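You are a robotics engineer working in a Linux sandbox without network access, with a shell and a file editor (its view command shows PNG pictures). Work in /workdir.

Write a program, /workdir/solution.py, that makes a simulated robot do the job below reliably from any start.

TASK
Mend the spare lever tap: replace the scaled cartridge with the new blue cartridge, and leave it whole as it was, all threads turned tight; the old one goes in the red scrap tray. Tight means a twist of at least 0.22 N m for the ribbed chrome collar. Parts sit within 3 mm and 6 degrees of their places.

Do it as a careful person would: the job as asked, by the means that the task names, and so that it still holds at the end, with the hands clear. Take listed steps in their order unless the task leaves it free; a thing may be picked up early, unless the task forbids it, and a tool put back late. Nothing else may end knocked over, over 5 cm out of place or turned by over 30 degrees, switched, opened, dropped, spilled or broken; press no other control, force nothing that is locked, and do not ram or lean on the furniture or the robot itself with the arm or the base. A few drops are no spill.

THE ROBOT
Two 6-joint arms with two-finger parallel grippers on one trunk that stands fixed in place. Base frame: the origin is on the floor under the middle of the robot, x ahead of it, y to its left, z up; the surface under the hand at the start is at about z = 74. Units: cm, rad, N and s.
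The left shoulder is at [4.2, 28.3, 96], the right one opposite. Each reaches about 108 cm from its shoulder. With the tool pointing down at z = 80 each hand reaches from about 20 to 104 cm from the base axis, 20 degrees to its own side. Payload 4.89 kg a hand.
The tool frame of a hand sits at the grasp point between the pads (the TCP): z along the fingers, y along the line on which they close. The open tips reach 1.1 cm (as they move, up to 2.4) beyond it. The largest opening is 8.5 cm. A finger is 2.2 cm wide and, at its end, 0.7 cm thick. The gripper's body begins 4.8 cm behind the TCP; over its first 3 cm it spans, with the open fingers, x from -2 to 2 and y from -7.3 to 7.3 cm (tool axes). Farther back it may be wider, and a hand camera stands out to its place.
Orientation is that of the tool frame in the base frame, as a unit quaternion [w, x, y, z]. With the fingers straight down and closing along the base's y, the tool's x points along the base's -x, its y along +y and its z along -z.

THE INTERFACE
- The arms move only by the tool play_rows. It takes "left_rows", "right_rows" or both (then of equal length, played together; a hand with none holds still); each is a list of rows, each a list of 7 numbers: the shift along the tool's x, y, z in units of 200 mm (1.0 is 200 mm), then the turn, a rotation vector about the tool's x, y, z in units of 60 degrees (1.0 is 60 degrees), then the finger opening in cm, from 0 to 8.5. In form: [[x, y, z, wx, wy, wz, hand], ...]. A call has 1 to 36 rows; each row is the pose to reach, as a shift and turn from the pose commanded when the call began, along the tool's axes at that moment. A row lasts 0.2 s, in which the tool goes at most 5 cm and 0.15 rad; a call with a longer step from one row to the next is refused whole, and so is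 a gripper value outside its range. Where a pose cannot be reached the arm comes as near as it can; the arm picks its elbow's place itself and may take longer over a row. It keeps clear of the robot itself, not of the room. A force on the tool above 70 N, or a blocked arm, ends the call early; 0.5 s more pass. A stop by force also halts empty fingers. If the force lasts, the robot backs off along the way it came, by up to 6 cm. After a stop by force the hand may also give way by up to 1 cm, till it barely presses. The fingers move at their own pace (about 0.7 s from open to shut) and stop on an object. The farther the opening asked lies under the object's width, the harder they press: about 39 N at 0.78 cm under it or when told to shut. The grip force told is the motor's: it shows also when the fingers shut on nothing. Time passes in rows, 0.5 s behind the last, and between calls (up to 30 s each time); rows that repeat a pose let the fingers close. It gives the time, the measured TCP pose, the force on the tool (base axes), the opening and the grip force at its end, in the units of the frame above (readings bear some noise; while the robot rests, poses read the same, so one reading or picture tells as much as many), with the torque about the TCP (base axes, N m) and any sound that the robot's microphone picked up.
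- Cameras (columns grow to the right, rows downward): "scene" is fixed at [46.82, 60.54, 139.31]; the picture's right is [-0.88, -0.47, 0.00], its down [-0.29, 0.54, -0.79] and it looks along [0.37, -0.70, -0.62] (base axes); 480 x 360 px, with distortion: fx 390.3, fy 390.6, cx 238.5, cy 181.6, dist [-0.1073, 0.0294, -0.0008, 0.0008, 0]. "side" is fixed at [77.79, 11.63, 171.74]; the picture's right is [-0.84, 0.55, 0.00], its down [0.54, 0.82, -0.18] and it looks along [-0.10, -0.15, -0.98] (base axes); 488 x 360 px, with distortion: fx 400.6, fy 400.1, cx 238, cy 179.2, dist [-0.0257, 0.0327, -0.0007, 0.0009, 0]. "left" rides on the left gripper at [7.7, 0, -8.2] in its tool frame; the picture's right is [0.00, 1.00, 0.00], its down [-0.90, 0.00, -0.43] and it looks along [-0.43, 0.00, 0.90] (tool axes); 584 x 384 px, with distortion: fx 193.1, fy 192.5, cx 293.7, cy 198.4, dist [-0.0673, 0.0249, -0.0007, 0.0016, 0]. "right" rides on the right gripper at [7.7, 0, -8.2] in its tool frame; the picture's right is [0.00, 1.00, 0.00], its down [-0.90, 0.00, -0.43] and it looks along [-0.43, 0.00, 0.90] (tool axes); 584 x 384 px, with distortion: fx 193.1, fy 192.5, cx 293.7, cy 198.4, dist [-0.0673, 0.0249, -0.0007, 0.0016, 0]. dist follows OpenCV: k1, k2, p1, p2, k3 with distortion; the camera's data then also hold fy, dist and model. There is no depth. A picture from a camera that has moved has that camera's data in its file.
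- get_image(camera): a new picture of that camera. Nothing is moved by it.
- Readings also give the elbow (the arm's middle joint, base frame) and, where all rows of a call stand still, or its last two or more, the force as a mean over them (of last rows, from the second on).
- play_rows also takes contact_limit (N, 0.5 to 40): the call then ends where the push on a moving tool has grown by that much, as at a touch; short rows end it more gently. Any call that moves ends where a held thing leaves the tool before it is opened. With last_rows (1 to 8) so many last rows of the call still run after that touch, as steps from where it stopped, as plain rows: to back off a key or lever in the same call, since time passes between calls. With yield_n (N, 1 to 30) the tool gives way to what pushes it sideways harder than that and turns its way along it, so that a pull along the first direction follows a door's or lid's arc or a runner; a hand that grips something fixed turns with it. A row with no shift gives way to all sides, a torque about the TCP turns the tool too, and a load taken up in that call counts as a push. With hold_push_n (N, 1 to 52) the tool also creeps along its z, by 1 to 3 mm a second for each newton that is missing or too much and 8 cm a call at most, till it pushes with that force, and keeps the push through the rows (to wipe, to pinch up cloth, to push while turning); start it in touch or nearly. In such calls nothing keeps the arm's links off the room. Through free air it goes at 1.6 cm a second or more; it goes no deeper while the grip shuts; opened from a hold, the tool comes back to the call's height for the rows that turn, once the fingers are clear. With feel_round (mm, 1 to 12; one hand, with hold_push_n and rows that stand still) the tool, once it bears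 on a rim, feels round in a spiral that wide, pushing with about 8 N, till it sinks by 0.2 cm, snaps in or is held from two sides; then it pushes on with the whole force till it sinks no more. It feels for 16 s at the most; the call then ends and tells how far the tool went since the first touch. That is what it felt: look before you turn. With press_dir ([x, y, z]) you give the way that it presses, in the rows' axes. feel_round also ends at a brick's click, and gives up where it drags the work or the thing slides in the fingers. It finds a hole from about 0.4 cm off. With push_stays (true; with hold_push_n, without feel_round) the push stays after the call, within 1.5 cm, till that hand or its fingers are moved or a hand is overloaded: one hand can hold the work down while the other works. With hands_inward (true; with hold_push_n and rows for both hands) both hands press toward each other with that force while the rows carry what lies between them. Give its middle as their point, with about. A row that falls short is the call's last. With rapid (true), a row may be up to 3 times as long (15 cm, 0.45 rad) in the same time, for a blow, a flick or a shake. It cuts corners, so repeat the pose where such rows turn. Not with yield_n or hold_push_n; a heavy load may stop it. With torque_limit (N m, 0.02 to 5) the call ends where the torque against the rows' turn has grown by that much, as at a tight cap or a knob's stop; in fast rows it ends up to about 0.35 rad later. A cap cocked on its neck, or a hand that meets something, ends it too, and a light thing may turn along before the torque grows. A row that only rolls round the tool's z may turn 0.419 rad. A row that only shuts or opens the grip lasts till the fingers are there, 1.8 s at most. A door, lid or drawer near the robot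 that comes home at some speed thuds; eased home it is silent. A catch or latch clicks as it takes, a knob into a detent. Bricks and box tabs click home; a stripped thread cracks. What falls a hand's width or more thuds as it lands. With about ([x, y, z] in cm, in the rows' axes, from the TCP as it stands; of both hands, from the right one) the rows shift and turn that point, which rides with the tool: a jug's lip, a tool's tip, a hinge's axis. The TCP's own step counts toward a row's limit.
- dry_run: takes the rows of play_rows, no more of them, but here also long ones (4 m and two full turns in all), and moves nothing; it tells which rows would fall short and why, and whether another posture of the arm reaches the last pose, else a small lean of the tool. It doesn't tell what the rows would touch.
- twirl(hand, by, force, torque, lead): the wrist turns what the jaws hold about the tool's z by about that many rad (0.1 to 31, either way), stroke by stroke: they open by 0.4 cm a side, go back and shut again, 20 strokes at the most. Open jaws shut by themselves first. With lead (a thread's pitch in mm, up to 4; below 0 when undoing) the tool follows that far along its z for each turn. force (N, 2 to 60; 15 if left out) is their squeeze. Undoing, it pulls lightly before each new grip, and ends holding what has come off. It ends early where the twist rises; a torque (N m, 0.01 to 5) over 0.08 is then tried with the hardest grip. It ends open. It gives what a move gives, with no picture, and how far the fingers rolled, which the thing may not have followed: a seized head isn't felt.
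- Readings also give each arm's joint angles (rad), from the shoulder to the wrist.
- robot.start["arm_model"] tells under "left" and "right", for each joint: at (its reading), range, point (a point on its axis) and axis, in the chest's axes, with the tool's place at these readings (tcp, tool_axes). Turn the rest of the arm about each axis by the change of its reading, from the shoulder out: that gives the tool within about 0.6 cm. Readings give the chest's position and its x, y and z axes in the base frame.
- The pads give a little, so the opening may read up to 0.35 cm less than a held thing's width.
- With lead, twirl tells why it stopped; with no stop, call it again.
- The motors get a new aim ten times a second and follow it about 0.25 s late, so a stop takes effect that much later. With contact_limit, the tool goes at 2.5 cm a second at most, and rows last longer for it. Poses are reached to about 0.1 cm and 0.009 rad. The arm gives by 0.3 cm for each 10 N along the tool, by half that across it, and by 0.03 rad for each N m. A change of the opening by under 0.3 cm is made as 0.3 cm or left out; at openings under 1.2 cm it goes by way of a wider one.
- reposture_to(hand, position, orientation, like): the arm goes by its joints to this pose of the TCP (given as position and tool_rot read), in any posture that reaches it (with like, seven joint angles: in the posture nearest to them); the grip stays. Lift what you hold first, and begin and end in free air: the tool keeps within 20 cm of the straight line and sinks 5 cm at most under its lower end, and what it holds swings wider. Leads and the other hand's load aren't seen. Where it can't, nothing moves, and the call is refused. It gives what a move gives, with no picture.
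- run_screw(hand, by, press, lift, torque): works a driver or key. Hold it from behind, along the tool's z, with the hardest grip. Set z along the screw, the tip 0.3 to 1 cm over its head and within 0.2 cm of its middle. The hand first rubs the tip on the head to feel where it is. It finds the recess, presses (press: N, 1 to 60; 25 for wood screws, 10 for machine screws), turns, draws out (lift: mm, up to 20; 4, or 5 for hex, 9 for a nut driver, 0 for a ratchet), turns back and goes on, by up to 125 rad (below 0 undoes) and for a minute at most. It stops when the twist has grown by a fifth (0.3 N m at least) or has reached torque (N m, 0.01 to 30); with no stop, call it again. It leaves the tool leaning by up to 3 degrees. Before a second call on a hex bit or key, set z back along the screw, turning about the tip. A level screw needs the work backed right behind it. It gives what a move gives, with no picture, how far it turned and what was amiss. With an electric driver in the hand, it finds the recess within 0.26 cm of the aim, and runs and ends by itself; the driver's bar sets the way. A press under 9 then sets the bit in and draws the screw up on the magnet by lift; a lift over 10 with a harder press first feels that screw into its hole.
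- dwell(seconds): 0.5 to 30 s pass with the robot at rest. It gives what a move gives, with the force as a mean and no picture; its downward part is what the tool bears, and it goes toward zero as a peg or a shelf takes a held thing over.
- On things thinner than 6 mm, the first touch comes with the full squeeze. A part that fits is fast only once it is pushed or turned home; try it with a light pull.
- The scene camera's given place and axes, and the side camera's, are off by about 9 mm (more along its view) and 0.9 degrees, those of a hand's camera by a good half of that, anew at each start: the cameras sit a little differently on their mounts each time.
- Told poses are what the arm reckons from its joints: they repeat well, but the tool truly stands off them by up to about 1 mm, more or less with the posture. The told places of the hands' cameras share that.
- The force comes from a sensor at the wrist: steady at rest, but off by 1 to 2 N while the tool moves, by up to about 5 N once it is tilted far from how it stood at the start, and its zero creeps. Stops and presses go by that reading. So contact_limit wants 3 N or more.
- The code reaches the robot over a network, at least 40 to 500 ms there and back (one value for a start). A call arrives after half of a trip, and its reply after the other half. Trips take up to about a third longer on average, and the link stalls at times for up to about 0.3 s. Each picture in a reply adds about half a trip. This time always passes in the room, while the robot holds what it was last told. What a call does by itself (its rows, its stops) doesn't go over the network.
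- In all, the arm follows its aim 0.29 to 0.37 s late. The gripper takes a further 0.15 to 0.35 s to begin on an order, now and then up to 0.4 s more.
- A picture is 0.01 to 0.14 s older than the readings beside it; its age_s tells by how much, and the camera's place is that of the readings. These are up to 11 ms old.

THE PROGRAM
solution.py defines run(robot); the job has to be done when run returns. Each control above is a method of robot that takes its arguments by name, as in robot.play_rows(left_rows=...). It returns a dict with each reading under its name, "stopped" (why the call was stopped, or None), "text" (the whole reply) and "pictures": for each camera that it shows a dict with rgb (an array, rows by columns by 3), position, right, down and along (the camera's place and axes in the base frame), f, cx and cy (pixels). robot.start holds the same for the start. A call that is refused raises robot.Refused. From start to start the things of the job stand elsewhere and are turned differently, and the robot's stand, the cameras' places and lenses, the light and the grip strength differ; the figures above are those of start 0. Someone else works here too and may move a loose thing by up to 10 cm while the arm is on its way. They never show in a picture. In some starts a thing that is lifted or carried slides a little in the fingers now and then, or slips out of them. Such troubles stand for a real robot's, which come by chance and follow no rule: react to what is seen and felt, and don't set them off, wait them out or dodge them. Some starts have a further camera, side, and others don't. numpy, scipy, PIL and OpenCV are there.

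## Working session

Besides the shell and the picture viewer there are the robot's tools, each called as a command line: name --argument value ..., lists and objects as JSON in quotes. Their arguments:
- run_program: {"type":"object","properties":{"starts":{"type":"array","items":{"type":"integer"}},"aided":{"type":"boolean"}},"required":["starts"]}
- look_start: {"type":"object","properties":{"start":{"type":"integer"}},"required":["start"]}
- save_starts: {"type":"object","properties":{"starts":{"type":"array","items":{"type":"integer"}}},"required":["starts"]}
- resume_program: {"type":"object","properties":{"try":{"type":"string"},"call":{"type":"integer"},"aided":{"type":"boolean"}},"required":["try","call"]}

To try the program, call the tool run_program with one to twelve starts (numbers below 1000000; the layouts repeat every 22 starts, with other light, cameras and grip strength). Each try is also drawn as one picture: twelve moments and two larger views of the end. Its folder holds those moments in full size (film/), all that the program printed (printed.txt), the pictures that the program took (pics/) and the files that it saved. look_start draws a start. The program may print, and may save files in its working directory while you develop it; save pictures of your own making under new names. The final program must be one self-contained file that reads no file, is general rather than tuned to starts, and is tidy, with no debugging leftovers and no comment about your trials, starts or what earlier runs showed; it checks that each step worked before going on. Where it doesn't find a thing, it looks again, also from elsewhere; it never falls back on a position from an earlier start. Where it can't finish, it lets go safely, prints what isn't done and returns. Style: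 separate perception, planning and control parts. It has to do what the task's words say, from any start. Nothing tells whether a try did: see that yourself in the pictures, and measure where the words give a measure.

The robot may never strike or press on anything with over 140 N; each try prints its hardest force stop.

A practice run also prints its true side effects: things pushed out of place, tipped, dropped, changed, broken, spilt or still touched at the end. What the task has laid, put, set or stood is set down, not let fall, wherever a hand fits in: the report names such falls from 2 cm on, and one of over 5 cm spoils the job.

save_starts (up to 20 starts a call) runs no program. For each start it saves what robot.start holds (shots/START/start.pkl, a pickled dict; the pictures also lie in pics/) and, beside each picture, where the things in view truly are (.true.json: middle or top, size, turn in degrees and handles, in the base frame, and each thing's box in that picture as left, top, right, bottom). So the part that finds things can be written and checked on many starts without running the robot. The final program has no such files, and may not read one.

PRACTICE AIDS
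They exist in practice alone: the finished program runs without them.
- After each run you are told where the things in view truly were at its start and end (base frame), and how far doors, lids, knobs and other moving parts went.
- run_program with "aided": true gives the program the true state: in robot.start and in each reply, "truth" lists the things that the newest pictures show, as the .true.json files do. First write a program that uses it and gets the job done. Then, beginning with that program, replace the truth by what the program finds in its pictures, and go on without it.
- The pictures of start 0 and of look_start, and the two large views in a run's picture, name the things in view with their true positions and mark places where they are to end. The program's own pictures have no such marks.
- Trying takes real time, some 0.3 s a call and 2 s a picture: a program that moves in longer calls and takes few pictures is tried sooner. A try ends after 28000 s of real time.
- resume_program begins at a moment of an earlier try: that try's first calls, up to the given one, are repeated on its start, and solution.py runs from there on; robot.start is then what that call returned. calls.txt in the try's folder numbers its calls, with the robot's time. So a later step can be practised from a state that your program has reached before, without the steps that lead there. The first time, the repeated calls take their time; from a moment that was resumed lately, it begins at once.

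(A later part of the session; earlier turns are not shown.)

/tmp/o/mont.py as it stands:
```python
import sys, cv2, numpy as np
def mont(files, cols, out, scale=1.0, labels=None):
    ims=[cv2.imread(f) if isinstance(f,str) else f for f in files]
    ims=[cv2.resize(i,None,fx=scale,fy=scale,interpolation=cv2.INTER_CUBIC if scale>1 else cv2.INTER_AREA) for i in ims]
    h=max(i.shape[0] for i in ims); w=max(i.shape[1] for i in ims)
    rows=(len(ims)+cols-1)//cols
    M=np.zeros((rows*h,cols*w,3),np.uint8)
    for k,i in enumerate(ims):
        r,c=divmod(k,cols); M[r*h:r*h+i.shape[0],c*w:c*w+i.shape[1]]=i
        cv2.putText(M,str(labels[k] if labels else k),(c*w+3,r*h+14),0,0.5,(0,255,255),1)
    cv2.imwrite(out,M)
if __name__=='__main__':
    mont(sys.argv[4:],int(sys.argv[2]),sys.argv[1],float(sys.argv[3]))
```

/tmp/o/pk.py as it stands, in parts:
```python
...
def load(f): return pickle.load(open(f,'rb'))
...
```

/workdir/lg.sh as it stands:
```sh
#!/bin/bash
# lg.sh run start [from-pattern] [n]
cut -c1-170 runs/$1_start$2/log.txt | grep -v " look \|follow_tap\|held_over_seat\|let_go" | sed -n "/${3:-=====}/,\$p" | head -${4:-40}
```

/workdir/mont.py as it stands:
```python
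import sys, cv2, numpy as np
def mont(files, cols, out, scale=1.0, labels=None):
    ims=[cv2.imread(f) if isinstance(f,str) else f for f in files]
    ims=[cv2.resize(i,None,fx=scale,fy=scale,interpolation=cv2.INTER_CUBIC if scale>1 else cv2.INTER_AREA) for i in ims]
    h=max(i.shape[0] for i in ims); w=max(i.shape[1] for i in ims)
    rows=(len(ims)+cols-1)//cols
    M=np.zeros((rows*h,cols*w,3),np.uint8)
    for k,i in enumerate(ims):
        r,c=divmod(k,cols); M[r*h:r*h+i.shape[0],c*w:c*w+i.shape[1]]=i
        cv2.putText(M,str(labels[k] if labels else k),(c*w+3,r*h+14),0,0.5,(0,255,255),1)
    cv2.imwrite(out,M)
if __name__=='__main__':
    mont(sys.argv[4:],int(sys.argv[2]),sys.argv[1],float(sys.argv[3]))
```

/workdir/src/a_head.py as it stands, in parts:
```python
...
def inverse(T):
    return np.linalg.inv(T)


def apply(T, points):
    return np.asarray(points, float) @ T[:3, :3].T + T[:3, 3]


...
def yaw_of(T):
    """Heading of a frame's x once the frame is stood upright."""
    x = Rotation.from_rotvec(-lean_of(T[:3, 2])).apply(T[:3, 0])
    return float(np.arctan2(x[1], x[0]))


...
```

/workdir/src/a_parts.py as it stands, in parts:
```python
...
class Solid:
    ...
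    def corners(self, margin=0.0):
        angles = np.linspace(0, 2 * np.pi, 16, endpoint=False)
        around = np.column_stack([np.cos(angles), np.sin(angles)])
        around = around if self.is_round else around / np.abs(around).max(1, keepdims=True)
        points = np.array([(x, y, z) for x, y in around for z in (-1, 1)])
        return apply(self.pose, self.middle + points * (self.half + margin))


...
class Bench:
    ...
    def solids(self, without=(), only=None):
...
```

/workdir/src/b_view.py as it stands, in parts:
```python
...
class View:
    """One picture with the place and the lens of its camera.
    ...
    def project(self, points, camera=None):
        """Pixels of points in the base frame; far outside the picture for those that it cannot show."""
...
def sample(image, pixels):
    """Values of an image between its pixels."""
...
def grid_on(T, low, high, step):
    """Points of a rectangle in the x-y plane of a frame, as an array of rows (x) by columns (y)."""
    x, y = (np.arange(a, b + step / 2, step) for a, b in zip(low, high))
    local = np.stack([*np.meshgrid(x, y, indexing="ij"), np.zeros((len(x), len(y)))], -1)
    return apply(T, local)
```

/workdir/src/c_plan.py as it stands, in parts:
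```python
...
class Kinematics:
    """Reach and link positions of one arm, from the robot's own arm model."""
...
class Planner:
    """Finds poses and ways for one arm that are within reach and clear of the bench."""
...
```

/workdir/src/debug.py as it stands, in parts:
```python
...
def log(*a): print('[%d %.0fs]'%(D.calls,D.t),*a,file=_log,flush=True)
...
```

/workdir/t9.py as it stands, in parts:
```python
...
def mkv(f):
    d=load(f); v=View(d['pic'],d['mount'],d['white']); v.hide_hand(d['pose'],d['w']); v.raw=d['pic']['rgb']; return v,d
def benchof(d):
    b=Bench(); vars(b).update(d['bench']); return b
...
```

```bash
cd /workdir && ./lg.sh 030 131 "screw the collar on" 60 | cut -c1-220
```

```text
[181 351s] ===== screw the collar on tight
[181 351s] fitting_grasp collar -> [87.05 28.25 77.5 ] y-76.2 t179.6  
[184 358s] follow_part collar -> ([87.08 28.24 75.1 ] y-161.6 t0.7, 0.630) ERR [ 0.17  0.15 -0.  ] tilt 0 yaw -139.0 
[190 367s] touch 6 -> True | at [86.99 28.26 79.38] w7.25 F[-0.1  1.1  1.3] 
[191 369s] !!!!! Trouble the fingers met something on their way in ['fit_collar', 'start_collar', 'hold_over_tap', 'fetch', 'pick', 'grip'] [86.96 28.27 83.77]
[199 383s] find_loose collar -> ([85.61 25.79 75.11] y-15.8 t0.0, 0.611) ERR [0.11 0.29 0.01] tilt 0 yaw -139.0 3.2s
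[205 404s] find_loose collar -> ([85.61 25.67 75.1 ] y-14.5 t0.2, 0.579) ERR [ 0.11  0.16 -0.  ] tilt 0 yaw -139.0 5.6s
[205 404s] ===== screw the collar on tight
[205 404s] fitting_grasp collar -> [85.61 25.66 77.5 ] y62.4 t179.8  
[208 415s] follow_part collar -> ([85.63 25.65 75.1 ] y-15.6 t0.5, 0.710) ERR [ 0.12  0.15 -0.  ] tilt 0 yaw -139.0 
[213 423s] touch 6 -> False | at [85.57 25.68 77.5 ] w7.25 F[ 0.1 -0.7 -0.9] 
[215 427s] grip collar -> None | at [85.57 25.67 77.54] w4.96 F[-0.2 -0.4  2.5] 
[215 427s] take collar -> None | at [85.57 25.67 77.54] w4.96 F[-0.2 -0.4  2.5] 
[216 428s] touch 14 -> False | at [85.64 25.7  78.69] w4.96 F[ 0.2 -0.4 -1.6] 
[217 428s] find_held collar -> ([85.59 25.84 76.29] y-13.4 t1.0, 0.606) ERR [0.07 0.13 0.09] tilt 0 yaw -138.0 
[219 434s] find_held collar -> ([76.63  1.18 89.14] y-32.9 t0.4, 0.593) ERR [0.14 0.18 0.04] tilt 1 yaw -158.0 
[223 444s] touch 4 -> True | at [76.68  0.96 85.6 ] w4.96 F[0.2 1.  1.9] 
[224 446s] press 5 5 -> None | at [76.68  0.96 85.6 ] w4.96 F[0.8 4.7 3.7] 
[225 449s] swing [76.56  1.14 75.1 ] 1.000 -> True | at [76.54  1.   85.59] w4.93 F[6.5 1.3 2.4] 
[235 468s] touch 6 -> False | at [76.49  1.18 85.55] w7.19 F[ 0.2 -0.3  0.5] 
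[237 472s] grip collar -> None | at [76.44  1.14 85.6 ] w4.99 F[-2.9 -1.   2.6] 
[254 529s]     fingers rolled: 3.299
[254 529s]     stopped: the twist at the wrist rose to the torque asked for
[254 529s] twirl 12 -> True | at [76.56  1.02 85.26] w7.28 F[ 0.5 -0.3  0.3] 
[256 532s] ===== fit the lever
[256 532s] fitting_grasp lever -> [85.97 11.14 77.58] y24.4 t178.7  
[259 537s] follow_part lever -> ([86.02 11.18 75.16] y179.7 t1.5, 0.690) ERR [0.13 0.18 0.03] tilt 0 yaw -180.0 
[265 546s] touch 6 -> False | at [85.93 11.14 77.66] w6.39 F[ 0.4  0.  -0.1] 
[267 550s] grip lever -> None | at [85.93 11.13 77.68] w4.15 F[ 0.3 -0.1  0.2] 
[267 550s] take lever -> None | at [85.93 11.13 77.68] w4.15 F[ 0.3 -0.1  0.2] 
[268 552s] touch 14 -> False | at [85.95 11.13 78.82] w4.15 F[ 0.8  0.2 -1. ] 
[269 552s] find_held lever -> ([86.03 11.31 76.37] y-179.2 t1.0, 0.617) ERR [0.16 0.14 0.07] tilt 1 yaw -179.0 
[270 554s]     stopped: stopped in row 7 (left hand): the held thing left the tool; the commanded pose is now the 
[270 554s] !!!!! Dropped the lever slipped out of the jaws ['fit_lever', 'start_lever', 'hold_over_tap', 'go', 'glide', 'glide', 'play', 'read'] [81.68  6.57 85.75]
[279 570s] find_loose lever -> ([85.29  8.43 75.1 ] y166.1 t0.2, 0.566) ERR [0.14 0.04 0.04] tilt 0 yaw -195.0 6.9s
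[285 595s] find_loose lever -> ([85.26  8.45 75.2 ] y165.1 t0.1, 0.579) ERR [0.13 0.11 0.15] tilt 0 yaw -195.0 10.2s
[285 595s] ===== fit the lever
[285 595s] fitting_grasp lever -> [85.26  8.45 77.65] y-67.0 t179.9  
[288 611s] follow_part lever -> ([85.31  8.43 75.21] y164.9 t1.1, 0.700) ERR [0.14 0.11 0.09] tilt 0 yaw -195.0 
[292 618s] touch 6 -> False | at [85.21  8.49 77.64] w6.39 F[0.3 0.  0.3] 
[294 622s] grip lever -> None | at [85.21  8.47 77.67] w4.15 F[0.4 0.1 0. ] 
[294 622s] take lever -> None | at [85.21  8.47 77.67] w4.15 F[0.4 0.1 0. ] 
[295 623s] touch 14 -> False | at [85.23  8.44 78.86] w4.15 F[ 0.1  0.2 -1.4] 
[296 623s] find_held lever -> ([85.33  8.61 76.4 ] y166.1 t1.8, 0.593) ERR [0.13 0.21 0.05] tilt 0 yaw -194.0 
[298 627s] find_held lever -> ([76.57  1.1  88.95] y-179.7 t1.4, 0.636) ERR [ 0.16  0.19 -0.02] tilt 1 yaw -180.0 
[301 635s] touch 4 -> True | at [76.54  0.99 88.86] w4.15 F[0.5 0.3 1.5] 
[302 637s] press 12 8 -> None | at [76.55  0.99 88.85] w4.15 F[-1.5  1.2 10.6] 
[303 640s]     heard: snap
[303 640s] press 36 10 -> None | at [76.68  1.03 87.74] w4.15 F[-3.2  4.  28.9] 
[308 646s] tug 6 -> True | at [76.67  1.03 87.74] w4.15 F[-3.2  1.2 -4.6] 
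[313 653s] fit_seated lever -> ([76.56  1.17 86.27] y-179.7 t0.5, 0.637) ERR [0.1  0.16 0.09] tilt 0 yaw -180.0 
[313 653s] watch_seated lever -> (0.126, 0.003) | at [76.58  1.18 93.12] w7.19 F[0.2 0.2 1.3] 
[313 653s] ===== check the result
[316 658s] find_tray -> [76.58 20.14 75.1 ] y-0.1 t0.0  
[317 658s] follow_part old cartridge -> ([76.49 20.24 75.5 ] y170.0 t7.5, 0.643) ERR [ 0.11  0.18 -0.18] tilt 7 yaw -191.0 
[317 658s] ===== take the hands away
```

```bash
cd /workdir && cat t12.py; cat pk.py; cat t9.py; python t12.py 030_start126 9 10 11 12 13 14 15 16 17; ls runs/030_start126/film
```

```text
from t9 import *
import sys
fs=[f'runs/{sys.argv[1]}/{int(k):03d}.pkl' for k in sys.argv[2:]]
for f in fs:
    d=load(f); print(f[-7:],d['pose'][:3,3],d['w'],{k[:9]:(t.get('centre'),t.get('tilt')) for k,t in d['truth'].items() if k in NM.values()})
mont([gam(bgr(f)) for f in fs],2,'v/a.png',1,[f[-7:] for f in fs])
import pickle, sys, cv2, numpy as np
from mont import mont
def load(f): return pickle.load(open(f,'rb'))
def bgr(f,crop=None,rot=True):
    im=load(f)['pic']['rgb'][:,:,::-1]
    if crop: im=im[crop[1]:crop[3],crop[0]:crop[2]]
    return np.ascontiguousarray(im[::-1,::-1] if rot else im)
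def gam(im,g=0.7): return (255*(im/255.)**g).astype(np.uint8)
from lib import *
import sys
def mkv(f):
    d=load(f); v=View(d['pic'],d['mount'],d['white']); v.hide_hand(d['pose'],d['w']); v.raw=d['pic']['rgb']; return v,d
def benchof(d):
    b=Bench(); vars(b).update(d['bench']); return b
NM={LEVER:'chrome tap lever',COLLAR:'ribbed chrome collar',NEW:'new blue cartridge',OLD:'scaled cartridge'}
CEN={LEVER:(3.35,0,1.55),COLLAR:(0,0,1.4),NEW:(0,0,3.05),OLD:(0,0,3.05)}
def zoom2(v,name,T,c,size=400,k=3.2):
    c=v.project(c); M=np.array([[-k,0,size/2+k*c[0]],[0,-k,size/2+k*c[1]]])
    im=gam(cv2.warpAffine(v.raw[:,:,::-1].copy(),M,(size,size),flags=cv2.INTER_CUBIC),0.7).copy()
    if T is not None:
      for q in SHAPES[name].outline(v,T)[1]@M[:,:2].T+M[:,2]: cv2.circle(im,(int(round(q[0])),int(round(q[1]))),0,(0,255,255),-1)
    return im
if __name__=='__main__':
    W=[mkv(f'runs/020_start1/{k:03d}.pkl') for k in range(10,16)]
    t=W[-1][1]['truth'][NM[LEVER]]; print(t)
    mont([zoom2(v,LEVER,None,np.array(t['centre']),k=2.6) for v,_ in W],3,'v/a.png',1)
009.pkl [73.3   3.96 95.02] 8.51 {'new blue ': ([64.8, 13.2, 78.3], 8), 'ribbed ch': ([73.5, 4.0, 84.1], 0), 'chrome ta': ([77.6, 3.8, 85.4], 54), 'scaled ca': ([73.5, 4.0, 84.4], 0)}
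010.pkl [73.31  3.97 95.03] 8.51 {'new blue ': ([64.8, 13.2, 78.3], 8), 'ribbed ch': ([73.5, 4.0, 84.1], 0), 'chrome ta': ([77.6, 3.8, 85.4], 54), 'scaled ca': ([73.5, 4.0, 84.4], 0)}
011.pkl [73.32  3.97 95.06] 8.51 {'new blue ': ([64.8, 13.2, 78.3], 8), 'ribbed ch': ([73.5, 4.0, 84.1], 0), 'chrome ta': ([77.6, 3.8, 85.4], 54), 'scaled ca': ([73.5, 4.0, 84.4], 0)}
012.pkl [66.06  6.46 95.78] 8.51 {'new blue ': ([64.8, 13.2, 78.3], 8), 'ribbed ch': ([73.5, 4.0, 84.1], 0), 'chrome ta': ([77.6, 3.8, 85.4], 54), 'scaled ca': ([73.5, 4.0, 84.4], 0)}
013.pkl [73.16  3.91 97.11] 8.51 {'new blue ': ([64.8, 13.2, 78.3], 8), 'ribbed ch': ([73.5, 4.0, 84.1], 0), 'chrome ta': ([77.6, 3.8, 85.4], 54), 'scaled ca': ([73.5, 4.0, 84.4], 0)}
014.pkl [66.1   6.47 95.77] 8.51 {'new blue ': ([64.8, 13.2, 78.3], 8), 'ribbed ch': ([73.5, 4.0, 84.1], 0), 'chrome ta': ([77.6, 3.8, 85.4], 54), 'scaled ca': ([73.5, 4.0, 84.4], 0)}
015.pkl [ 79.52 -14.57  86.51] 8.51 {'new blue ': ([64.8, 13.2, 78.3], 8), 'ribbed ch': ([73.5, 4.0, 84.1], 0), 'chrome ta': ([77.6, 3.8, 85.4], 54), 'scaled ca': ([73.5, 4.0, 84.4], 0)}
016.pkl [ 79.55 -14.61  86.54] 8.51 {'new blue ': ([64.8, 13.2, 78.3], 8), 'ribbed ch': ([73.5, 4.0, 84.1], 0), 'chrome ta': ([77.6, 3.8, 85.4], 54), 'scaled ca': ([73.5, 4.0, 84.4], 0)}
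017.pkl [ 79.53 -14.59  86.53] 8.51 {'new blue ': ([64.8, 13.2, 78.3], 8), 'ribbed ch': ([73.5, 4.0, 84.1], 0), 'chrome ta': ([77.6, 3.8, 85.4], 54), 'scaled ca': ([73.5, 4.0, 84.4], 0)}
00_0s.png
01_15s.png
02_32s.png
03_47s.png
04_58s.png
05_75s.png
06_107s.png
07_143s.png
08_173s.png
09_202s.png
10_234s.png
11_248s.png
```

View /workdir/v/a.png

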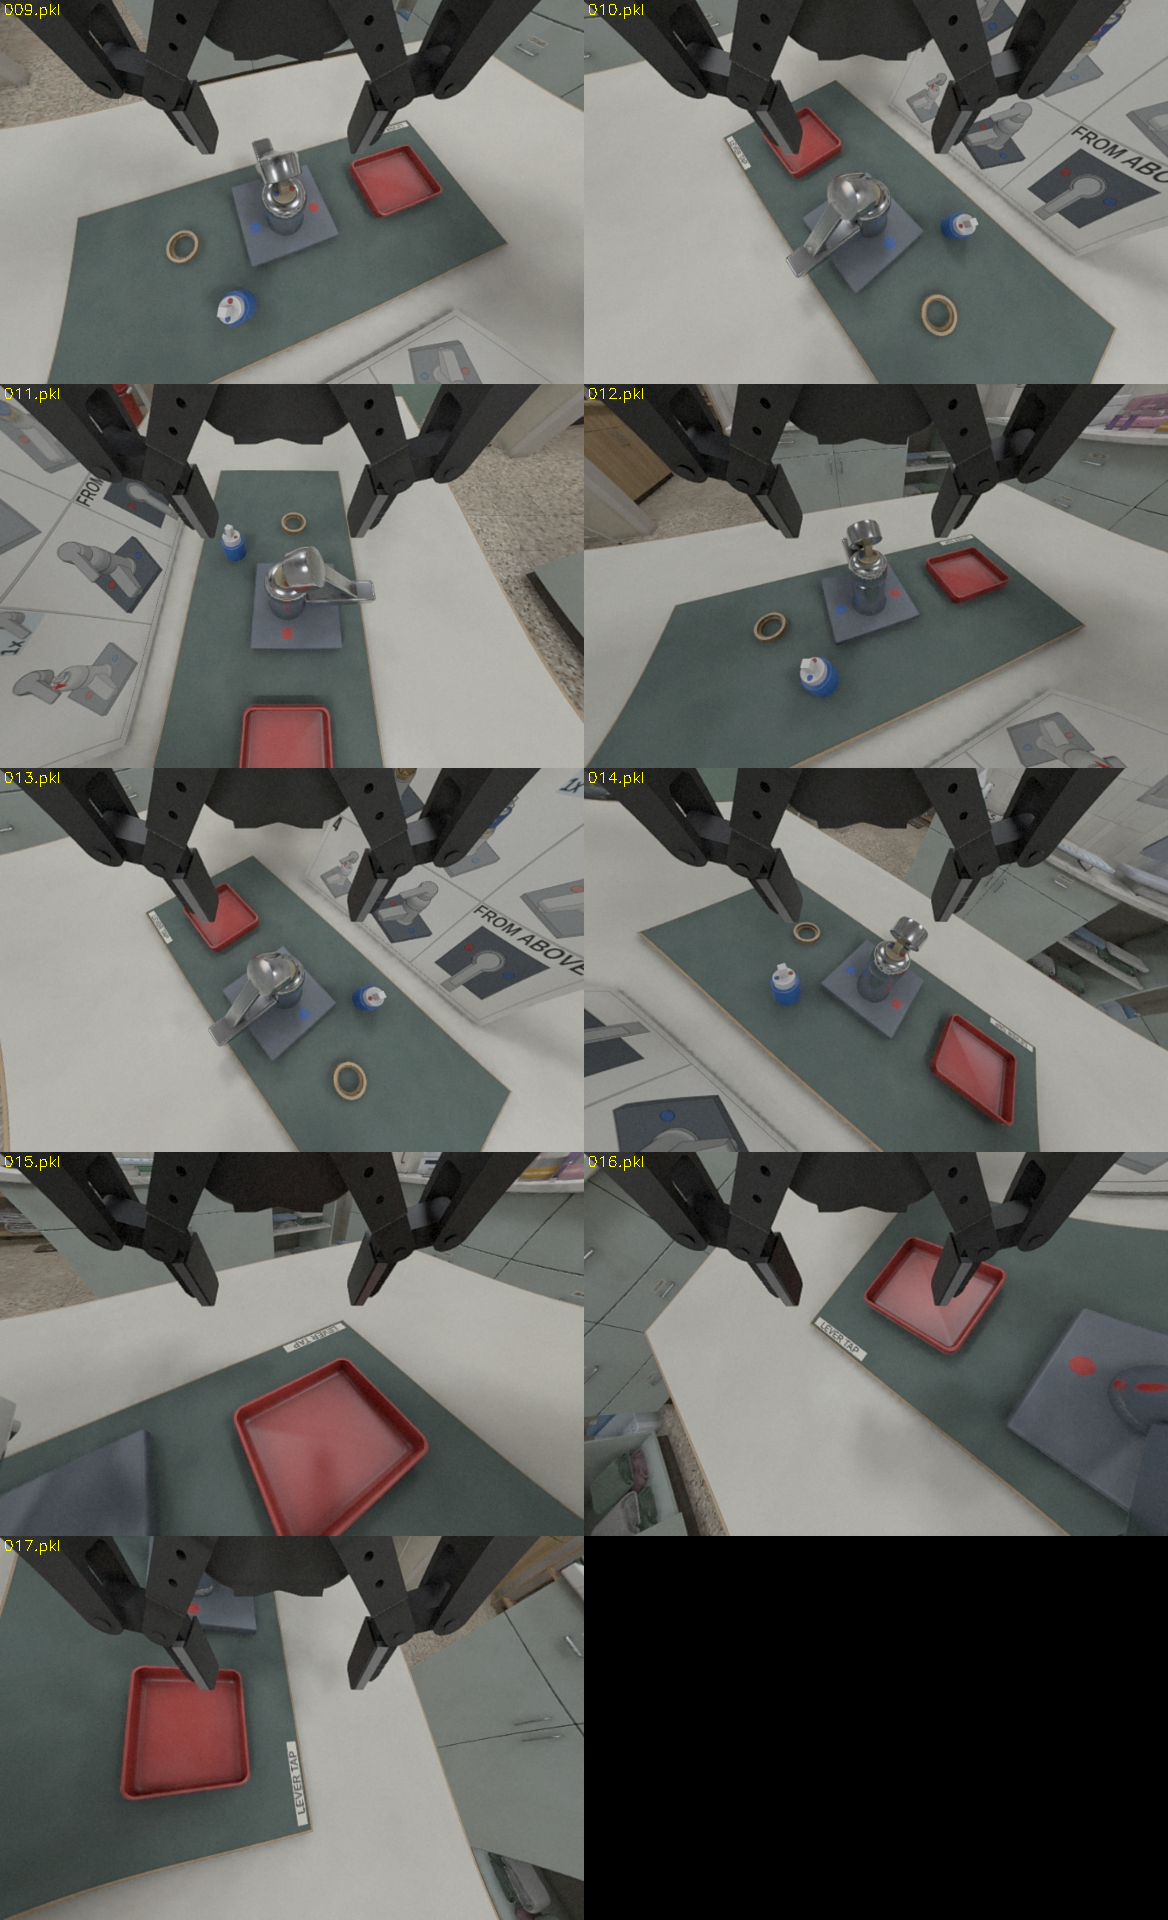

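```bash
cd /workdir && cat lib.py | head -20; cat > t22.py <<'E'
from t9 import *
import pickle
np.set_printoptions(suppress=True,precision=2,linewidth=160)
st=pickle.load(open('shots/16/start.pkl','rb'))
d=load('runs/030_start126/017.pkl'); b=benchof(d)
print('board',b.board[:3,3],np.degrees(yaw_of(b.board)))
for side in ('left','right'):
    m=st['arm_model'][side]
    print(side,np.array(m['point']),np.array(m['axis']),sep='\n')
k=Kinematics(st,'left'); print(k.shoulder,k.upper,k.fore,k.offset,k.wrist,k.hand)
L=b.solids(only=('leaflet',))[0]; print(L.corners().max(0),L.corners().min(0))
import glob,json
for f in glob.glob('shots/16/pics/*.true.json'):
    for t in (lambda j:j if isinstance(j,list) else j.get('things',j))(json.load(open(f))):
        if 'leaflet' in str(t): print(f,t)
E
python t22.py; grep -h "leaflet" -r runs/030_start126/*.txt | head -3; grep -n "turn_over" runs/030_start126/log.txt | head -1
```

```text
import glob, os, pickle, time
for _f in ['a_head','a_parts']+sorted(os.path.basename(f)[:-3] for f in glob.glob('/workdir/src/b_*.py') if 'b_view' not in f and 0)+['b_view']+[x for x in ['b_bench','b_shape','b_find'] if os.path.exists(f'/workdir/src/{x}.py')]+['c_plan']:
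    exec(compile(open(f'/workdir/src/{_f}.py').read(),f'/workdir/src/{_f}.py','exec'))
from mont import mont
from pk import load, bgr, gam
np.set_printoptions(suppress=True,precision=3,linewidth=200)
S18=[0,1,2,3,4,5,6,7,8,9,10,16]
def files(s,tag,run='018'): return sorted(glob.glob(f'/workdir/runs/{run}_start{s}/*_{tag}.pkl'))
def true_tap(d):
    c=d['truth']['ribbed chrome collar']; return pose((*c['centre'][:2],75.1),(0,0,rad(c['yaw']-90)))
board [71.29  3.97 75.09] -0.2837737831438478
left
[[ 6.   42.    0.  ]
 [ 5.52 28.21  0.  ]
 [ 5.52 28.21  0.  ]
 [ 6.56 41.28 42.5 ]
 [45.56 39.91 38.76]
 [45.11 27.22 38.76]
 [55.11 26.86 28.77]]
[[ 0.    0.   -1.  ]
 [ 0.04  1.    0.  ]
 [ 0.    0.    0.  ]
 [ 0.04  1.    0.  ]
 [-0.04 -1.    0.  ]
 [ 1.   -0.04  0.  ]
 [-0.    0.    1.  ]]
right
[[  6.   -42.     0.  ]
 [  2.93 -28.54   0.  ]
 [  2.93 -28.54   0.  ]
 [  8.14 -40.79  42.43]
 [ 46.36 -32.08  42.71]
 [ 43.54 -19.7   42.71]
 [ 53.28 -17.48  32.7 ]]
[[ 0.    0.    1.  ]
 [-0.22  0.97  0.  ]
 [ 0.    0.    0.  ]
 [-0.22  0.97  0.  ]
 [ 0.22 -0.97  0.  ]
 [-0.97 -0.22  0.  ]
 [-0.    0.   -1.  ]]
[ 6.   41.99 96.01] 42.50396578568863 39.2028634148415 -13.398154152629868 10.001477877226078 24.20540533006056
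[ 55.91  29.12 101.63] [ 41.41 -20.95  73.35]
shots/16/pics/000_side.true.json {'name': 'lever tap leaflet', 'centre': [43.8, 7.2, 87.3], 'size': [42.0, 19.3, 26.5], 'yaw': 92.0, 'tilt': 0, 'foot_top_z': [74.0, 100.5], 'box': [247, 54, 442, 240]}
shots/16/pics/000_scene.true.json {'name': 'lever tap leaflet', 'centre': [43.8, 7.2, 87.3], 'size': [42.0, 19.3, 26.5], 'yaw': 92.0, 'tilt': 0, 'foot_top_z': [74.0, 100.5], 'box': [68, 79, 224, 255]}
shots/16/pics/000_right.true.json {'name': 'lever tap leaflet', 'centre': [43.8, 7.2, 87.3], 'size': [42.0, 19.3, 26.5], 'yaw': 92.0, 'tilt': 0, 'foot_top_z': [74.0, 100.5], 'box': [307, -7, 641, 146]}
shots/16/pics/000_left.true.json {'name': 'lever tap leaflet', 'centre': [43.8, 7.2, 87.3], 'size': [42.0, 19.3, 26.5], 'yaw': 92.0, 'tilt': 0, 'foot_top_z': [74.0, 100.5], 'box': [-56, -33, 313, 141]}
39:[49 119s] turn_over lever -> ([ 83.69 -17.29  77.62] y70.8 t144.1, 4.150, [72.66 29.97 78.76] y-0.0 t148.5, [71.91 29.97 78.19] y-180.0 t180.0)  12.7s
```

```bash
cd /workdir && cat > t23.py <<'E'
import re,glob,numpy as np
rows=[]
for f in sorted(glob.glob('runs/02[0-9]_start*/log.txt')+glob.glob('runs/03*_start*/log.txt')):
    for l in open(f):
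        m=re.match(r'\[(\d+) .*?\] (find_loose|find_on_tap) (.*?) -> \(\[(.*?)\] y(\S+) t(\S+), (\S+)\) ERR \[(.*?)\] tilt (\S+)',l)
        if m and int(m[1])>20:
            e=np.linalg.norm([float(x) for x in m[8].split()]); rows.append((m[2],m[3],float(m[7]),e,float(m[6]),float(m[9]),f[5:-8],m[1]))
for r in sorted(rows,key=lambda r:(r[0],r[2])):
    if r[2]<0.53 or r[3]>0.8: print(r[0],r[1],'%.2f err %.1f tilt %.0f/%.0f'%r[2:6],*r[6:])
print(len(rows))
E
python t23.py
```

```text
find_loose collar 0.08 err 18.9 tilt 0/0 025_start37 167
find_loose collar 0.08 err 32.8 tilt 0/128 025_start45 301
find_loose collar 0.08 err 32.8 tilt 0/128 026_start45 604
find_loose collar 0.09 err 20.7 tilt 0/0 025_start37 387
find_loose collar 0.10 err 15.4 tilt 90/0 025_start37 363
find_loose collar 0.11 err 21.0 tilt 90/0 025_start37 291
find_loose collar 0.11 err 31.5 tilt 90/128 026_start45 158
find_loose collar 0.12 err 31.5 tilt 90/128 026_start45 414
find_loose collar 0.12 err 28.1 tilt 0/128 025_start45 513
find_loose collar 0.12 err 31.5 tilt 90/128 026_start45 704
find_loose collar 0.12 err 28.1 tilt 0/128 026_start45 66
find_loose collar 0.12 err 25.6 tilt 90/0 025_start37 220
find_loose collar 0.12 err 31.8 tilt 90/128 025_start45 590
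find_loose collar 0.12 err 28.1 tilt 0/128 025_start45 435
find_loose collar 0.13 err 6.1 tilt 90/128 026_start45 644
find_loose collar 0.13 err 32.0 tilt 90/128 025_start45 371
find_loose collar 0.13 err 31.5 tilt 90/128 026_start45 247
find_loose collar 0.14 err 6.8 tilt 90/128 026_start45 361
find_loose collar 0.14 err 8.4 tilt 90/128 026_start45 579
find_loose collar 0.14 err 6.8 tilt 90/128 026_start45 546
find_loose collar 0.14 err 6.0 tilt 90/128 026_start45 279
find_loose collar 0.14 err 6.5 tilt 90/128 026_start45 188
find_loose collar 0.15 err 5.0 tilt 90/128 026_start45 779
find_loose collar 0.15 err 33.1 tilt 29/128 025_start45 213
find_loose collar 0.15 err 35.8 tilt 0/128 025_start45 584
find_loose collar 0.15 err 3.7 tilt 90/128 026_start45 134
find_loose collar 0.15 err 28.0 tilt 0/0 025_start37 525
find_loose collar 0.15 err 33.4 tilt 29/128 026_start45 804
find_loose collar 0.16 err 5.1 tilt 90/128 025_start45 488
find_loose collar 0.16 err 4.7 tilt 90/128 026_start45 730
find_loose collar 0.16 err 2.6 tilt 180/128 025_start45 189
find_loose collar 0.16 err 23.7 tilt 0/0 025_start37 583
find_loose collar 0.16 err 38.2 tilt 90/128 025_start45 610
find_loose collar 0.17 err 38.0 tilt 180/128 026_start45 504
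find_loose collar 0.17 err 14.4 tilt 71/128 025_start45 227
find_loose collar 0.18 err 16.7 tilt 90/0 025_start37 341
find_loose collar 0.18 err 17.2 tilt 90/0 025_start37 199
find_loose collar 0.18 err 38.0 tilt 180/128 026_start45 329
find_loose collar 0.19 err 15.6 tilt 78/128 026_start45 435
find_loose collar 0.19 err 16.8 tilt 90/0 025_start37 122
find_loose collar 0.20 err 28.3 tilt 90/0 025_start37 412
find_loose collar 0.20 err 27.6 tilt 90/0 025_start37 192
find_loose collar 0.20 err 23.0 tilt 55/128 026_start45 105
find_loose collar 0.20 err 7.1 tilt 69/128 026_start45 451
find_loose collar 0.20 err 40.0 tilt 90/128 025_start45 195
find_loose collar 0.20 err 37.7 tilt 90/128 025_start45 385
find_loose collar 0.20 err 27.6 tilt 90/0 025_start37 263
find_loose collar 0.20 err 17.4 tilt 90/0 025_start37 270
find_loose collar 0.20 err 40.0 tilt 90/128 025_start45 416
find_loose collar 0.20 err 40.6 tilt 90/128 026_start45 517
find_loose collar 0.21 err 40.0 tilt 90/128 026_start45 311
find_loose collar 0.21 err 37.6 tilt 90/128 026_start45 349
find_loose collar 0.21 err 27.7 tilt 90/0 025_start37 115
find_loose collar 0.21 err 40.1 tilt 90/128 025_start45 572
find_loose collar 0.21 err 18.8 tilt 65/0 025_start37 507
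find_loose collar 0.21 err 40.1 tilt 90/128 025_start45 494
find_loose collar 0.21 err 17.1 tilt 90/0 025_start37 487
find_loose collar 0.21 err 2.1 tilt 90/128 026_start45 223
find_loose collar 0.21 err 40.6 tilt 90/128 025_start45 295
find_loose collar 0.21 err 40.7 tilt 90/128 026_start45 597
find_loose collar 0.21 err 40.8 tilt 90/128 025_start45 428
find_loose collar 0.22 err 41.5 tilt 90/128 026_start45 631
find_loose collar 0.22 err 40.7 tilt 90/128 026_start45 797
find_loose collar 0.22 err 29.5 tilt 90/0 025_start37 180
find_loose collar 0.22 err 40.8 tilt 90/128 026_start45 698
find_loose collar 0.22 err 40.0 tilt 90/128 025_start45 283
find_loose collar 0.22 err 18.7 tilt 65/0 025_start37 438
find_loose collar 0.22 err 41.5 tilt 90/128 025_start45 462
find_loose collar 0.22 err 40.0 tilt 90/128 026_start45 394
find_loose collar 0.22 err 40.1 tilt 90/128 026_start45 686
find_loose collar 0.22 err 17.7 tilt 90/0 025_start37 96
find_loose collar 0.22 err 17.4 tilt 90/0 025_start37 562
find_loose collar 0.22 err 40.7 tilt 90/128 026_start45 407
find_loose collar 0.22 err 40.1 tilt 90/128 026_start45 585
find_loose collar 0.23 err 42.7 tilt 90/128 025_start45 527
find_loose collar 0.23 err 41.0 tilt 90/128 026_start45 241
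find_loose collar 0.23 err 29.5 tilt 90/0 025_start37 400
find_loose collar 0.23 err 41.0 tilt 90/128 026_start45 60
find_loose collar 0.23 err 3.2 tilt 90/128 026_start45 305
find_loose collar 0.23 err 40.7 tilt 90/128 025_start45 365
find_loose collar 0.23 err 40.4 tilt 90/128 025_start45 308
find_loose collar 0.23 err 26.9 tilt 0/0 025_start37 450
find_loose collar 0.23 err 42.7 tilt 90/128 025_start45 449
find_loose collar 0.23 err 29.7 tilt 90/128 025_start45 540
find_loose collar 0.23 err 40.0 tilt 90/128 026_start45 229
find_loose collar 0.23 err 31.1 tilt 90/128 026_start45 48
find_loose collar 0.24 err 42.6 tilt 90/128 025_start45 603
find_loose collar 0.24 err 42.6 tilt 90/128 026_start45 342
find_loose collar 0.24 err 43.0 tilt 90/128 026_start45 717
find_loose collar 0.24 err 26.1 tilt 90/0 025_start37 90
find_loose collar 0.24 err 40.7 tilt 90/128 025_start45 207
find_loose collar 0.24 err 3.2 tilt 90/128 025_start45 566
find_loose collar 0.24 err 42.6 tilt 90/128 026_start45 618
find_loose collar 0.24 err 16.7 tilt 90/0 025_start37 418
find_loose collar 0.24 err 17.0 tilt 64/0 025_start37 143
find_loose collar 0.24 err 40.3 tilt 90/128 026_start45 165
find_loose collar 0.24 err 1.5 tilt 180/128 025_start45 347
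find_loose collar 0.25 err 43.0 tilt 89/128 026_start45 79
find_loose collar 0.25 err 29.7 tilt 90/0 025_start37 213
find_loose collar 0.26 err 27.0 tilt 0/0 025_start37 232
find_loose collar 0.26 err 30.8 tilt 90/0 025_start37 576
find_loose collar 0.26 err 1.4 tilt 180/128 026_start45 749
find_loose collar 0.26 err 40.1 tilt 90/128 025_start45 220
find_loose collar 0.26 err 41.4 tilt 82/128 025_start45 353
find_loose collar 0.26 err 40.9 tilt 84/128 026_start45 785
find_loose collar 0.26 err 40.9 tilt 78/128 026_start45 486
find_loose collar 0.26 err 26.9 tilt 0/0 025_start37 303
find_loose collar 0.27 err 41.2 tilt 113/128 026_start45 323
find_loose collar 0.27 err 35.7 tilt 90/128 025_start45 177
find_loose collar 0.27 err 28.6 tilt 94/0 025_start37 481
find_loose collar 0.27 err 41.5 tilt 113/128 025_start45 506
find_loose collar 0.28 err 38.2 tilt 101/128 026_start45 818
find_loose collar 0.28 err 28.6 tilt 113/0 025_start37 334
find_loose collar 0.28 err 30.6 tilt 180/128 025_start45 239
find_loose collar 0.28 err 28.8 tilt 90/0 025_start37 103
find_loose collar 0.28 err 18.0 tilt 75/0 025_start37 238
find_loose collar 0.28 err 29.5 tilt 91/0 025_start37 322
find_loose collar 0.28 err 27.6 tilt 74/0 025_start37 556
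find_loose collar 0.28 err 41.3 tilt 88/128 026_start45 140
find_loose collar 0.28 err 41.5 tilt 113/128 026_start45 152
find_loose collar 0.28 err 29.5 tilt 92/0 025_start37 251
find_loose collar 0.28 err 18.3 tilt 99/0 025_start37 456
find_loose collar 0.28 err 41.3 tilt 113/128 026_start45 498
find_loose collar 0.29 err 38.8 tilt 77/128 026_start45 267
find_loose collar 0.29 err 29.5 tilt 92/0 025_start37 469
find_loose collar 0.29 err 26.9 tilt 0/0 025_start37 155
find_loose collar 0.29 err 17.9 tilt 75/0 025_start37 309
find_loose collar 0.29 err 1.3 tilt 0/128 026_start45 468
find_loose collar 0.29 err 40.1 tilt 88/128 025_start45 378
find_loose collar 0.29 err 29.4 tilt 91/0 025_start37 544
find_loose collar 0.29 err 1.4 tilt 180/128 025_start45 476
find_loose collar 0.29 err 1.5 tilt 0/128 026_start45 530
find_loose collar 0.29 err 27.0 tilt 0/0 025_start37 375
find_loose collar 0.30 err 26.9 tilt 109/0 025_start37 136
find_loose collar 0.30 err 18.1 tilt 75/0 025_start37 531
find_loose collar 0.30 err 39.0 tilt 77/128 026_start45 172
find_loose collar 0.30 err 1.0 tilt 90/128 026_start45 668
find_loose collar 0.30 err 28.9 tilt 109/0 025_start37 500
find_loose collar 0.30 err 40.2 tilt 86/128 026_start45 811
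find_loose collar 0.30 err 29.8 tilt 92/0 025_start37 284
find_loose collar 0.30 err 17.9 tilt 75/0 025_start37 381
find_loose collar 0.30 err 1.3 tilt 0/128 026_start45 30
find_loose collar 0.30 err 42.4 tilt 87/128 026_start45 422
find_loose collar 0.30 err 1.4 tilt 0/128 026_start45 92
find_loose collar 0.30 err 1.3 tilt 0/128 026_start45 293
find_loose collar 0.31 err 41.5 tilt 89/128 026_start45 254
find_loose collar 0.31 err 2.5 tilt 92/128 026_start45 480
find_loose collar 0.31 err 38.7 tilt 110/128 026_start45 625
find_loose collar 0.31 err 1.3 tilt 0/128 026_start45 567
find_loose collar 0.31 err 29.6 tilt 89/0 025_start37 174
find_loose collar 0.31 err 1.3 tilt 0/128 026_start45 767
find_loose collar 0.31 err 1.3 tilt 0/128 026_start45 122
find_loose collar 0.31 err 39.0 tilt 78/128 025_start45 534
find_loose collar 0.31 err 31.2 tilt 90/0 025_start37 278
find_loose collar 0.31 err 30.8 tilt 111/0 025_start37 355
find_loose lever 0.31 err 1.0 tilt 90/90 020_start1 68
find_loose collar 0.32 err 29.6 tilt 89/0 025_start37 316
find_loose collar 0.32 err 31.0 tilt 108/0 025_start37 431
find_loose collar 0.32 err 18.3 tilt 100/0 025_start37 161
find_loose collar 0.32 err 39.0 tilt 100/128 025_start45 456
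find_loose collar 0.32 err 29.2 tilt 90/128 026_start45 428
find_loose collar 0.32 err 29.6 tilt 88/0 025_start37 463
find_loose collar 0.32 err 31.1 tilt 90/0 025_start37 494
find_loose collar 0.32 err 31.1 tilt 90/0 025_start37 570
find_loose collar 0.32 err 3.5 tilt 85/128 025_start45 277
find_loose collar 0.32 err 1.3 tilt 0/128 026_start45 376
find_loose collar 0.32 err 1.2 tilt 22/128 026_start45 388
find_loose collar 0.32 err 1.6 tilt 180/128 026_start45 36
find_loose collar 0.32 err 1.6 tilt 180/128 026_start45 524
find_loose collar 0.33 err 25.5 tilt 94/0 025_start37 84
find_loose lever 0.33 err 1.7 tilt 90/90 020_start1 87
find_loose collar 0.33 err 1.6 tilt 0/128 025_start45 245
find_loose collar 0.33 err 1.5 tilt 180/128 026_start45 128
find_loose collar 0.33 err 29.5 tilt 90/128 026_start45 260
find_loose collar 0.33 err 1.2 tilt 0/128 026_start45 287
find_loose collar 0.33 err 29.6 tilt 89/0 025_start37 245
find_loose collar 0.33 err 31.2 tilt 90/0 025_start37 207
find_loose collar 0.34 err 43.1 tilt 91/128 026_start45 612
find_loose collar 0.34 err 1.3 tilt 0/128 026_start45 211
find_loose collar 0.34 err 43.0 tilt 86/128 026_start45 511
find_loose collar 0.34 err 28.7 tilt 78/0 025_start37 394
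find_loose collar 0.34 err 1.8 tilt 85/128 025_start45 398
find_loose collar 0.34 err 1.2 tilt 0/128 026_start45 561
find_loose collar 0.34 err 29.3 tilt 89/0 025_start37 538
find_loose collar 0.34 err 43.0 tilt 85/128 026_start45 73
find_loose collar 0.34 err 1.3 tilt 0/128 026_start45 116
find_loose collar 0.35 err 1.4 tilt 90/128 025_start45 404
find_loose collar 0.35 err 1.7 tilt 85/128 025_start45 265
find_loose collar 0.35 err 1.5 tilt 0/128 026_start45 299
find_loose collar 0.35 err 31.2 tilt 90/0 025_start37 130
find_loose collar 0.35 err 0.7 tilt 90/128 026_start45 662
find_loose collar 0.35 err 1.1 tilt 24/128 025_start45 321
find_loose collar 0.36 err 31.2 tilt 91/0 025_start37 425
find_loose collar 0.36 err 1.8 tilt 85/128 025_start45 335
find_loose collar 0.36 err 1.9 tilt 6/128 025_start45 341
find_loose collar 0.36 err 1.6 tilt 0/128 025_start45 482
find_loose collar 0.36 err 1.5 tilt 0/128 025_start45 183
find_loose collar 0.36 err 43.2 tilt 90/128 026_start45 711
find_loose collar 0.36 err 43.2 tilt 91/128 025_start45 443
find_loose collar 0.36 err 1.8 tilt 85/128 025_start45 554
find_loose collar 0.36 err 43.2 tilt 91/128 025_start45 597
find_loose collar 0.36 err 1.3 tilt 0/128 026_start45 24
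find_loose collar 0.36 err 39.0 tilt 108/128 026_start45 146
find_loose collar 0.36 err 39.0 tilt 108/128 026_start45 492
find_loose collar 0.36 err 1.2 tilt 2/128 026_start45 743
find_loose collar 0.37 err 25.8 tilt 107/0 025_start37 328
find_loose collar 0.37 err 39.2 tilt 81/128 025_start45 521
find_loose collar 0.37 err 1.8 tilt 110/128 026_start45 474
find_loose collar 0.37 err 1.4 tilt 7/128 026_start45 462
find_loose collar 0.37 err 39.1 tilt 107/128 025_start45 289
find_loose collar 0.37 err 1.3 tilt 0/128 026_start45 370
find_loose collar 0.37 err 26.3 tilt 107/0 025_start37 550
find_loose collar 0.38 err 43.2 tilt 91/128 026_start45 336
find_loose collar 0.38 err 39.2 tilt 108/128 026_start45 791
find_loose collar 0.38 err 30.9 tilt 87/0 025_start37 349
find_loose collar 0.38 err 39.1 tilt 108/128 025_start45 201
find_loose collar 0.38 err 1.2 tilt 43/128 026_start45 573
find_loose collar 0.38 err 1.2 tilt 0/128 026_start45 761
find_loose collar 0.38 err 1.3 tilt 90/128 025_start45 259
find_loose collar 0.38 err 39.2 tilt 108/128 025_start45 500
find_loose collar 0.38 err 41.3 tilt 108/128 026_start45 54
find_loose lever 0.38 err 1.2 tilt 90/90 020_start1 100
find_loose collar 0.38 err 4.3 tilt 82/128 025_start45 271
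find_loose collar 0.38 err 1.3 tilt 90/128 025_start45 548
find_loose collar 0.38 err 1.3 tilt 0/128 027_start45 25
find_loose lever 0.39 err 0.1 tilt 0/0 023_start28 490
find_loose collar 0.39 err 41.3 tilt 108/128 026_start45 235
find_loose collar 0.39 err 1.3 tilt 90/128 025_start45 392
find_loose collar 0.39 err 0.9 tilt 6/128 025_start45 315
find_loose collar 0.39 err 39.7 tilt 107/128 026_start45 692
find_loose lever 0.39 err 27.6 tilt 173/54 030_start126 49
find_loose lever 0.39 err 0.1 tilt 0/0 023_start28 484
find_loose collar 0.39 err 39.2 tilt 108/128 025_start45 359
find_loose collar 0.39 err 1.0 tilt 27/128 025_start45 251
find_loose collar 0.39 err 1.1 tilt 4/128 026_start45 86
find_loose collar 0.40 err 39.0 tilt 107/128 026_start45 401
find_loose lever 0.40 err 0.1 tilt 0/0 023_start28 507
find_loose collar 0.40 err 1.1 tilt 90/128 025_start45 560
find_loose lever 0.40 err 1.6 tilt 100/90 020_start1 42
find_loose collar 0.40 err 26.2 tilt 106/0 025_start37 109
find_loose collar 0.40 err 0.5 tilt 90/93 027_start45 62
find_loose lever 0.40 err 0.2 tilt 0/0 023_start28 83
find_loose collar 0.40 err 39.0 tilt 108/128 026_start45 591
find_loose collar 0.40 err 26.2 tilt 107/0 025_start37 475
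find_loose collar 0.41 err 39.0 tilt 108/128 026_start45 317
find_loose lever 0.41 err 0.4 tilt 58/48 023_start28 455
find_loose collar 0.41 err 1.1 tilt 150/128 026_start45 382
find_loose collar 0.41 err 25.8 tilt 107/0 025_start37 186
find_loose collar 0.41 err 25.8 tilt 107/0 025_start37 406
find_loose collar 0.41 err 1.5 tilt 85/128 026_start45 205
find_loose lever 0.41 err 0.5 tilt 62/48 023_start28 438
find_loose collar 0.41 err 28.7 tilt 90/128 025_start45 578
find_loose lever 0.41 err 0.3 tilt 0/0 023_start28 501
find_loose lever 0.41 err 0.2 tilt 1/0 023_start28 43
find_loose lever 0.42 err 1.0 tilt 90/90 020_start1 74
find_loose collar 0.42 err 26.0 tilt 108/0 025_start37 257
find_loose collar 0.42 err 39.6 tilt 107/128 025_start45 422
find_loose lever 0.42 err 0.8 tilt 90/48 023_start28 449
find_loose collar 0.42 err 2.0 tilt 84/128 025_start45 329
find_loose lever 0.43 err 0.2 tilt 0/0 023_start28 49
find_loose collar 0.43 err 1.3 tilt 92/128 026_start45 217
find_loose collar 0.43 err 1.7 tilt 96/128 026_start45 674
find_loose collar 0.43 err 0.9 tilt 5/128 026_start45 724
find_loose lever 0.43 err 0.2 tilt 0/0 021_start4 334
find_loose lever 0.44 err 0.2 tilt 0/0 023_start28 77
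find_loose collar 0.45 err 27.6 tilt 9/0 025_start37 519
find_loose collar 0.45 err 2.1 tilt 85/128 025_start45 470
find_loose collar 0.45 err 0.1 tilt 128/128 027_start45 31
find_loose lever 0.45 err 0.2 tilt 0/0 028_start37 46
find_loose collar 0.46 err 1.2 tilt 21/128 026_start45 773
find_loose lever 0.46 err 0.2 tilt 0/0 021_start4 351
find_loose lever 0.46 err 0.2 tilt 1/0 022_start4 241
find_loose lever 0.46 err 25.5 tilt 111/54 030_start126 43
find_loose lever 0.47 err 0.2 tilt 0/0 021_start4 328
find_loose lever 0.47 err 0.1 tilt 0/0 028_start37 40
find_loose collar 0.48 err 0.3 tilt 95/93 028_start53 238
find_loose lever 0.49 err 0.4 tilt 64/48 023_start28 432
find_loose collar 0.49 err 0.2 tilt 0/0 028_start37 229
find_loose lever 0.49 err 0.8 tilt 90/90 020_start1 94
find_loose lever 0.49 err 0.2 tilt 0/0 022_start4 235
find_loose lever 0.50 err 0.3 tilt 15/0 021_start4 345
find_loose lever 0.51 err 0.8 tilt 90/90 020_start1 35
find_loose collar 0.52 err 0.5 tilt 95/93 027_start45 56
find_loose lever 0.52 err 0.2 tilt 90/90 023_start23 92
find_loose lever 0.53 err 0.8 tilt 90/90 020_start1 61
find_loose lever 0.54 err 0.8 tilt 90/90 020_start1 48
find_loose lever 0.55 err 0.9 tilt 90/90 020_start1 113
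find_on_tap lever 0.23 err 2.7 tilt 5/54 030_start126 37
find_on_tap collar 0.29 err 20.8 tilt 27/128 026_start45 540
find_on_tap collar 0.31 err 21.1 tilt 8/128 026_start45 737
find_on_tap collar 0.31 err 21.4 tilt 17/128 026_start45 182
find_on_tap collar 0.31 err 21.3 tilt 17/128 026_start45 638
find_on_tap new cartridge 0.32 err 15.6 tilt 21/90 030_start122 111
find_on_tap collar 0.33 err 21.1 tilt 13/128 026_start45 273
find_on_tap collar 0.34 err 8.0 tilt 20/0 028_start48 190
find_on_tap collar 0.35 err 21.1 tilt 8/128 026_start45 355
find_on_tap collar 0.35 err 21.1 tilt 8/128 026_start45 99
find_on_tap collar 0.39 err 21.0 tilt 10/128 026_start45 445
find_on_tap collar 0.52 err 0.2 tilt 24/42 028_start49 80
453
```

View /workdir/runs/030_start126/film/08_173s.png

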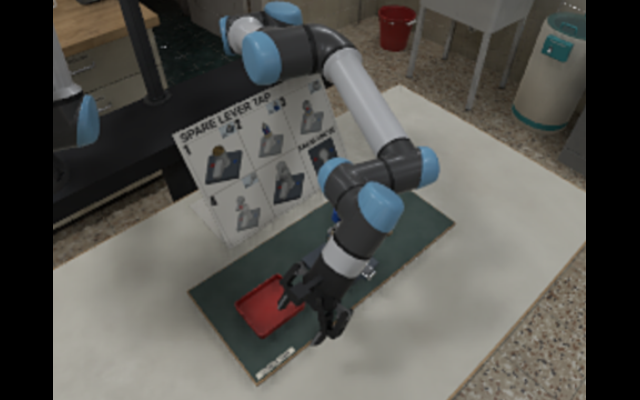

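```bash
cd /workdir && cat > t24.py <<'E'
from t9 import *
import re,pickle
st=pickle.load(open('shots/16/start.pkl','rb'))
d=load('runs/030_start126/017.pkl'); b=benchof(d); k=Kinematics(st,'left')
# the blocked pose: lean from the logged grasp
P=Planner(k,b); 
W=[mkv(f'runs/030_start126/{n:03d}.pkl')[0] for n in (15,16,17,12,13)]
for f in sorted(glob.glob('runs/02[5-9]_start*/log.txt')+glob.glob('runs/03*_start*/log.txt')):
    bd=None; seen=set()
    for l in open(f):
        m=re.match(r'\[(\d+) .*?\] (find_loose) (.*?) -> \(\[(.*?)\] y(\S+) t(\S+), (\S+)\) ERR \[(.*?)\] tilt (\S+)',l)
        if m and int(m[1])>20 and float(m[7])>0.3:
            e=np.linalg.norm([float(x) for x in m[8].split()])
            if e>3:
                if bd is None: bd=load(sorted(glob.glob(f[:-7]+'*.pkl'))[-1])['bench']['board']
                p=apply(inverse(bd),[float(x) for x in m[4].split()]); key=tuple(np.round(p[:2]/3))
                if key not in seen: print(f[5:-8],m[1],m[3],m[7],p.round(1))
                seen.add(key)
ims=[]
for r in ['030_start126','030_start131','030_start122','030_start125']:
    fs=sorted(glob.glob(f'runs/{r}/*.pkl')); last=load(fs[-1]); 
    for n in (0,1):
        d=load(fs[n]); v=View(d['pic'],last['mount'],d['white']); g=grid_on(last['bench']['board'],(-16,-34),(16,34),0.125)
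        im=sample(v.rgb-12,v.project(g))[:,:,::-1].clip(0,255).astype(np.uint8).copy()
        cv2.rectangle(im,(int((34-30)*8),int((16+10.6)*8)),(int((34-22)*8),int((16+12.8)*8)),(0,0,255),1)
        ims.append(im)
mont(ims,2,'v/a.png',1)
E
python t24.py
```

```text
025_start37 84 collar 0.326 [ 12.2 -21.5   3. ]
025_start37 130 collar 0.352 [ 11.5 -28.2   1.4]
025_start37 161 collar 0.316 [-15.8  -0.5   1.6]
025_start37 174 collar 0.308 [ 13.6 -26.6   1.3]
025_start37 381 collar 0.303 [-13.    0.9   1.7]
025_start37 519 collar 0.449 [ -1.8 -26.   -0.7]
025_start45 201 collar 0.378 [ 12.3 -21.    2.4]
025_start45 271 collar 0.383 [-12.5   3.5   3.4]
025_start45 443 collar 0.361 [ 11.4 -28.2   1.2]
025_start45 456 collar 0.316 [ 14.4 -21.8   1.7]
025_start45 521 collar 0.367 [ 13.8 -22.8   1.1]
025_start45 578 collar 0.411 [ -0.  -19.2   2.9]
026_start45 54 collar 0.382 [ 12.4 -24.5   2.4]
026_start45 73 collar 0.345 [ 11.4 -27.9   2.1]
026_start45 146 collar 0.365 [ 12.4 -20.9   2.4]
026_start45 260 collar 0.329 [  2.1 -20.3   2.9]
026_start45 625 collar 0.306 [ 14.  -21.8   2.4]
030_start126 43 lever 0.464 [ 12.8 -20.    2.6]
```

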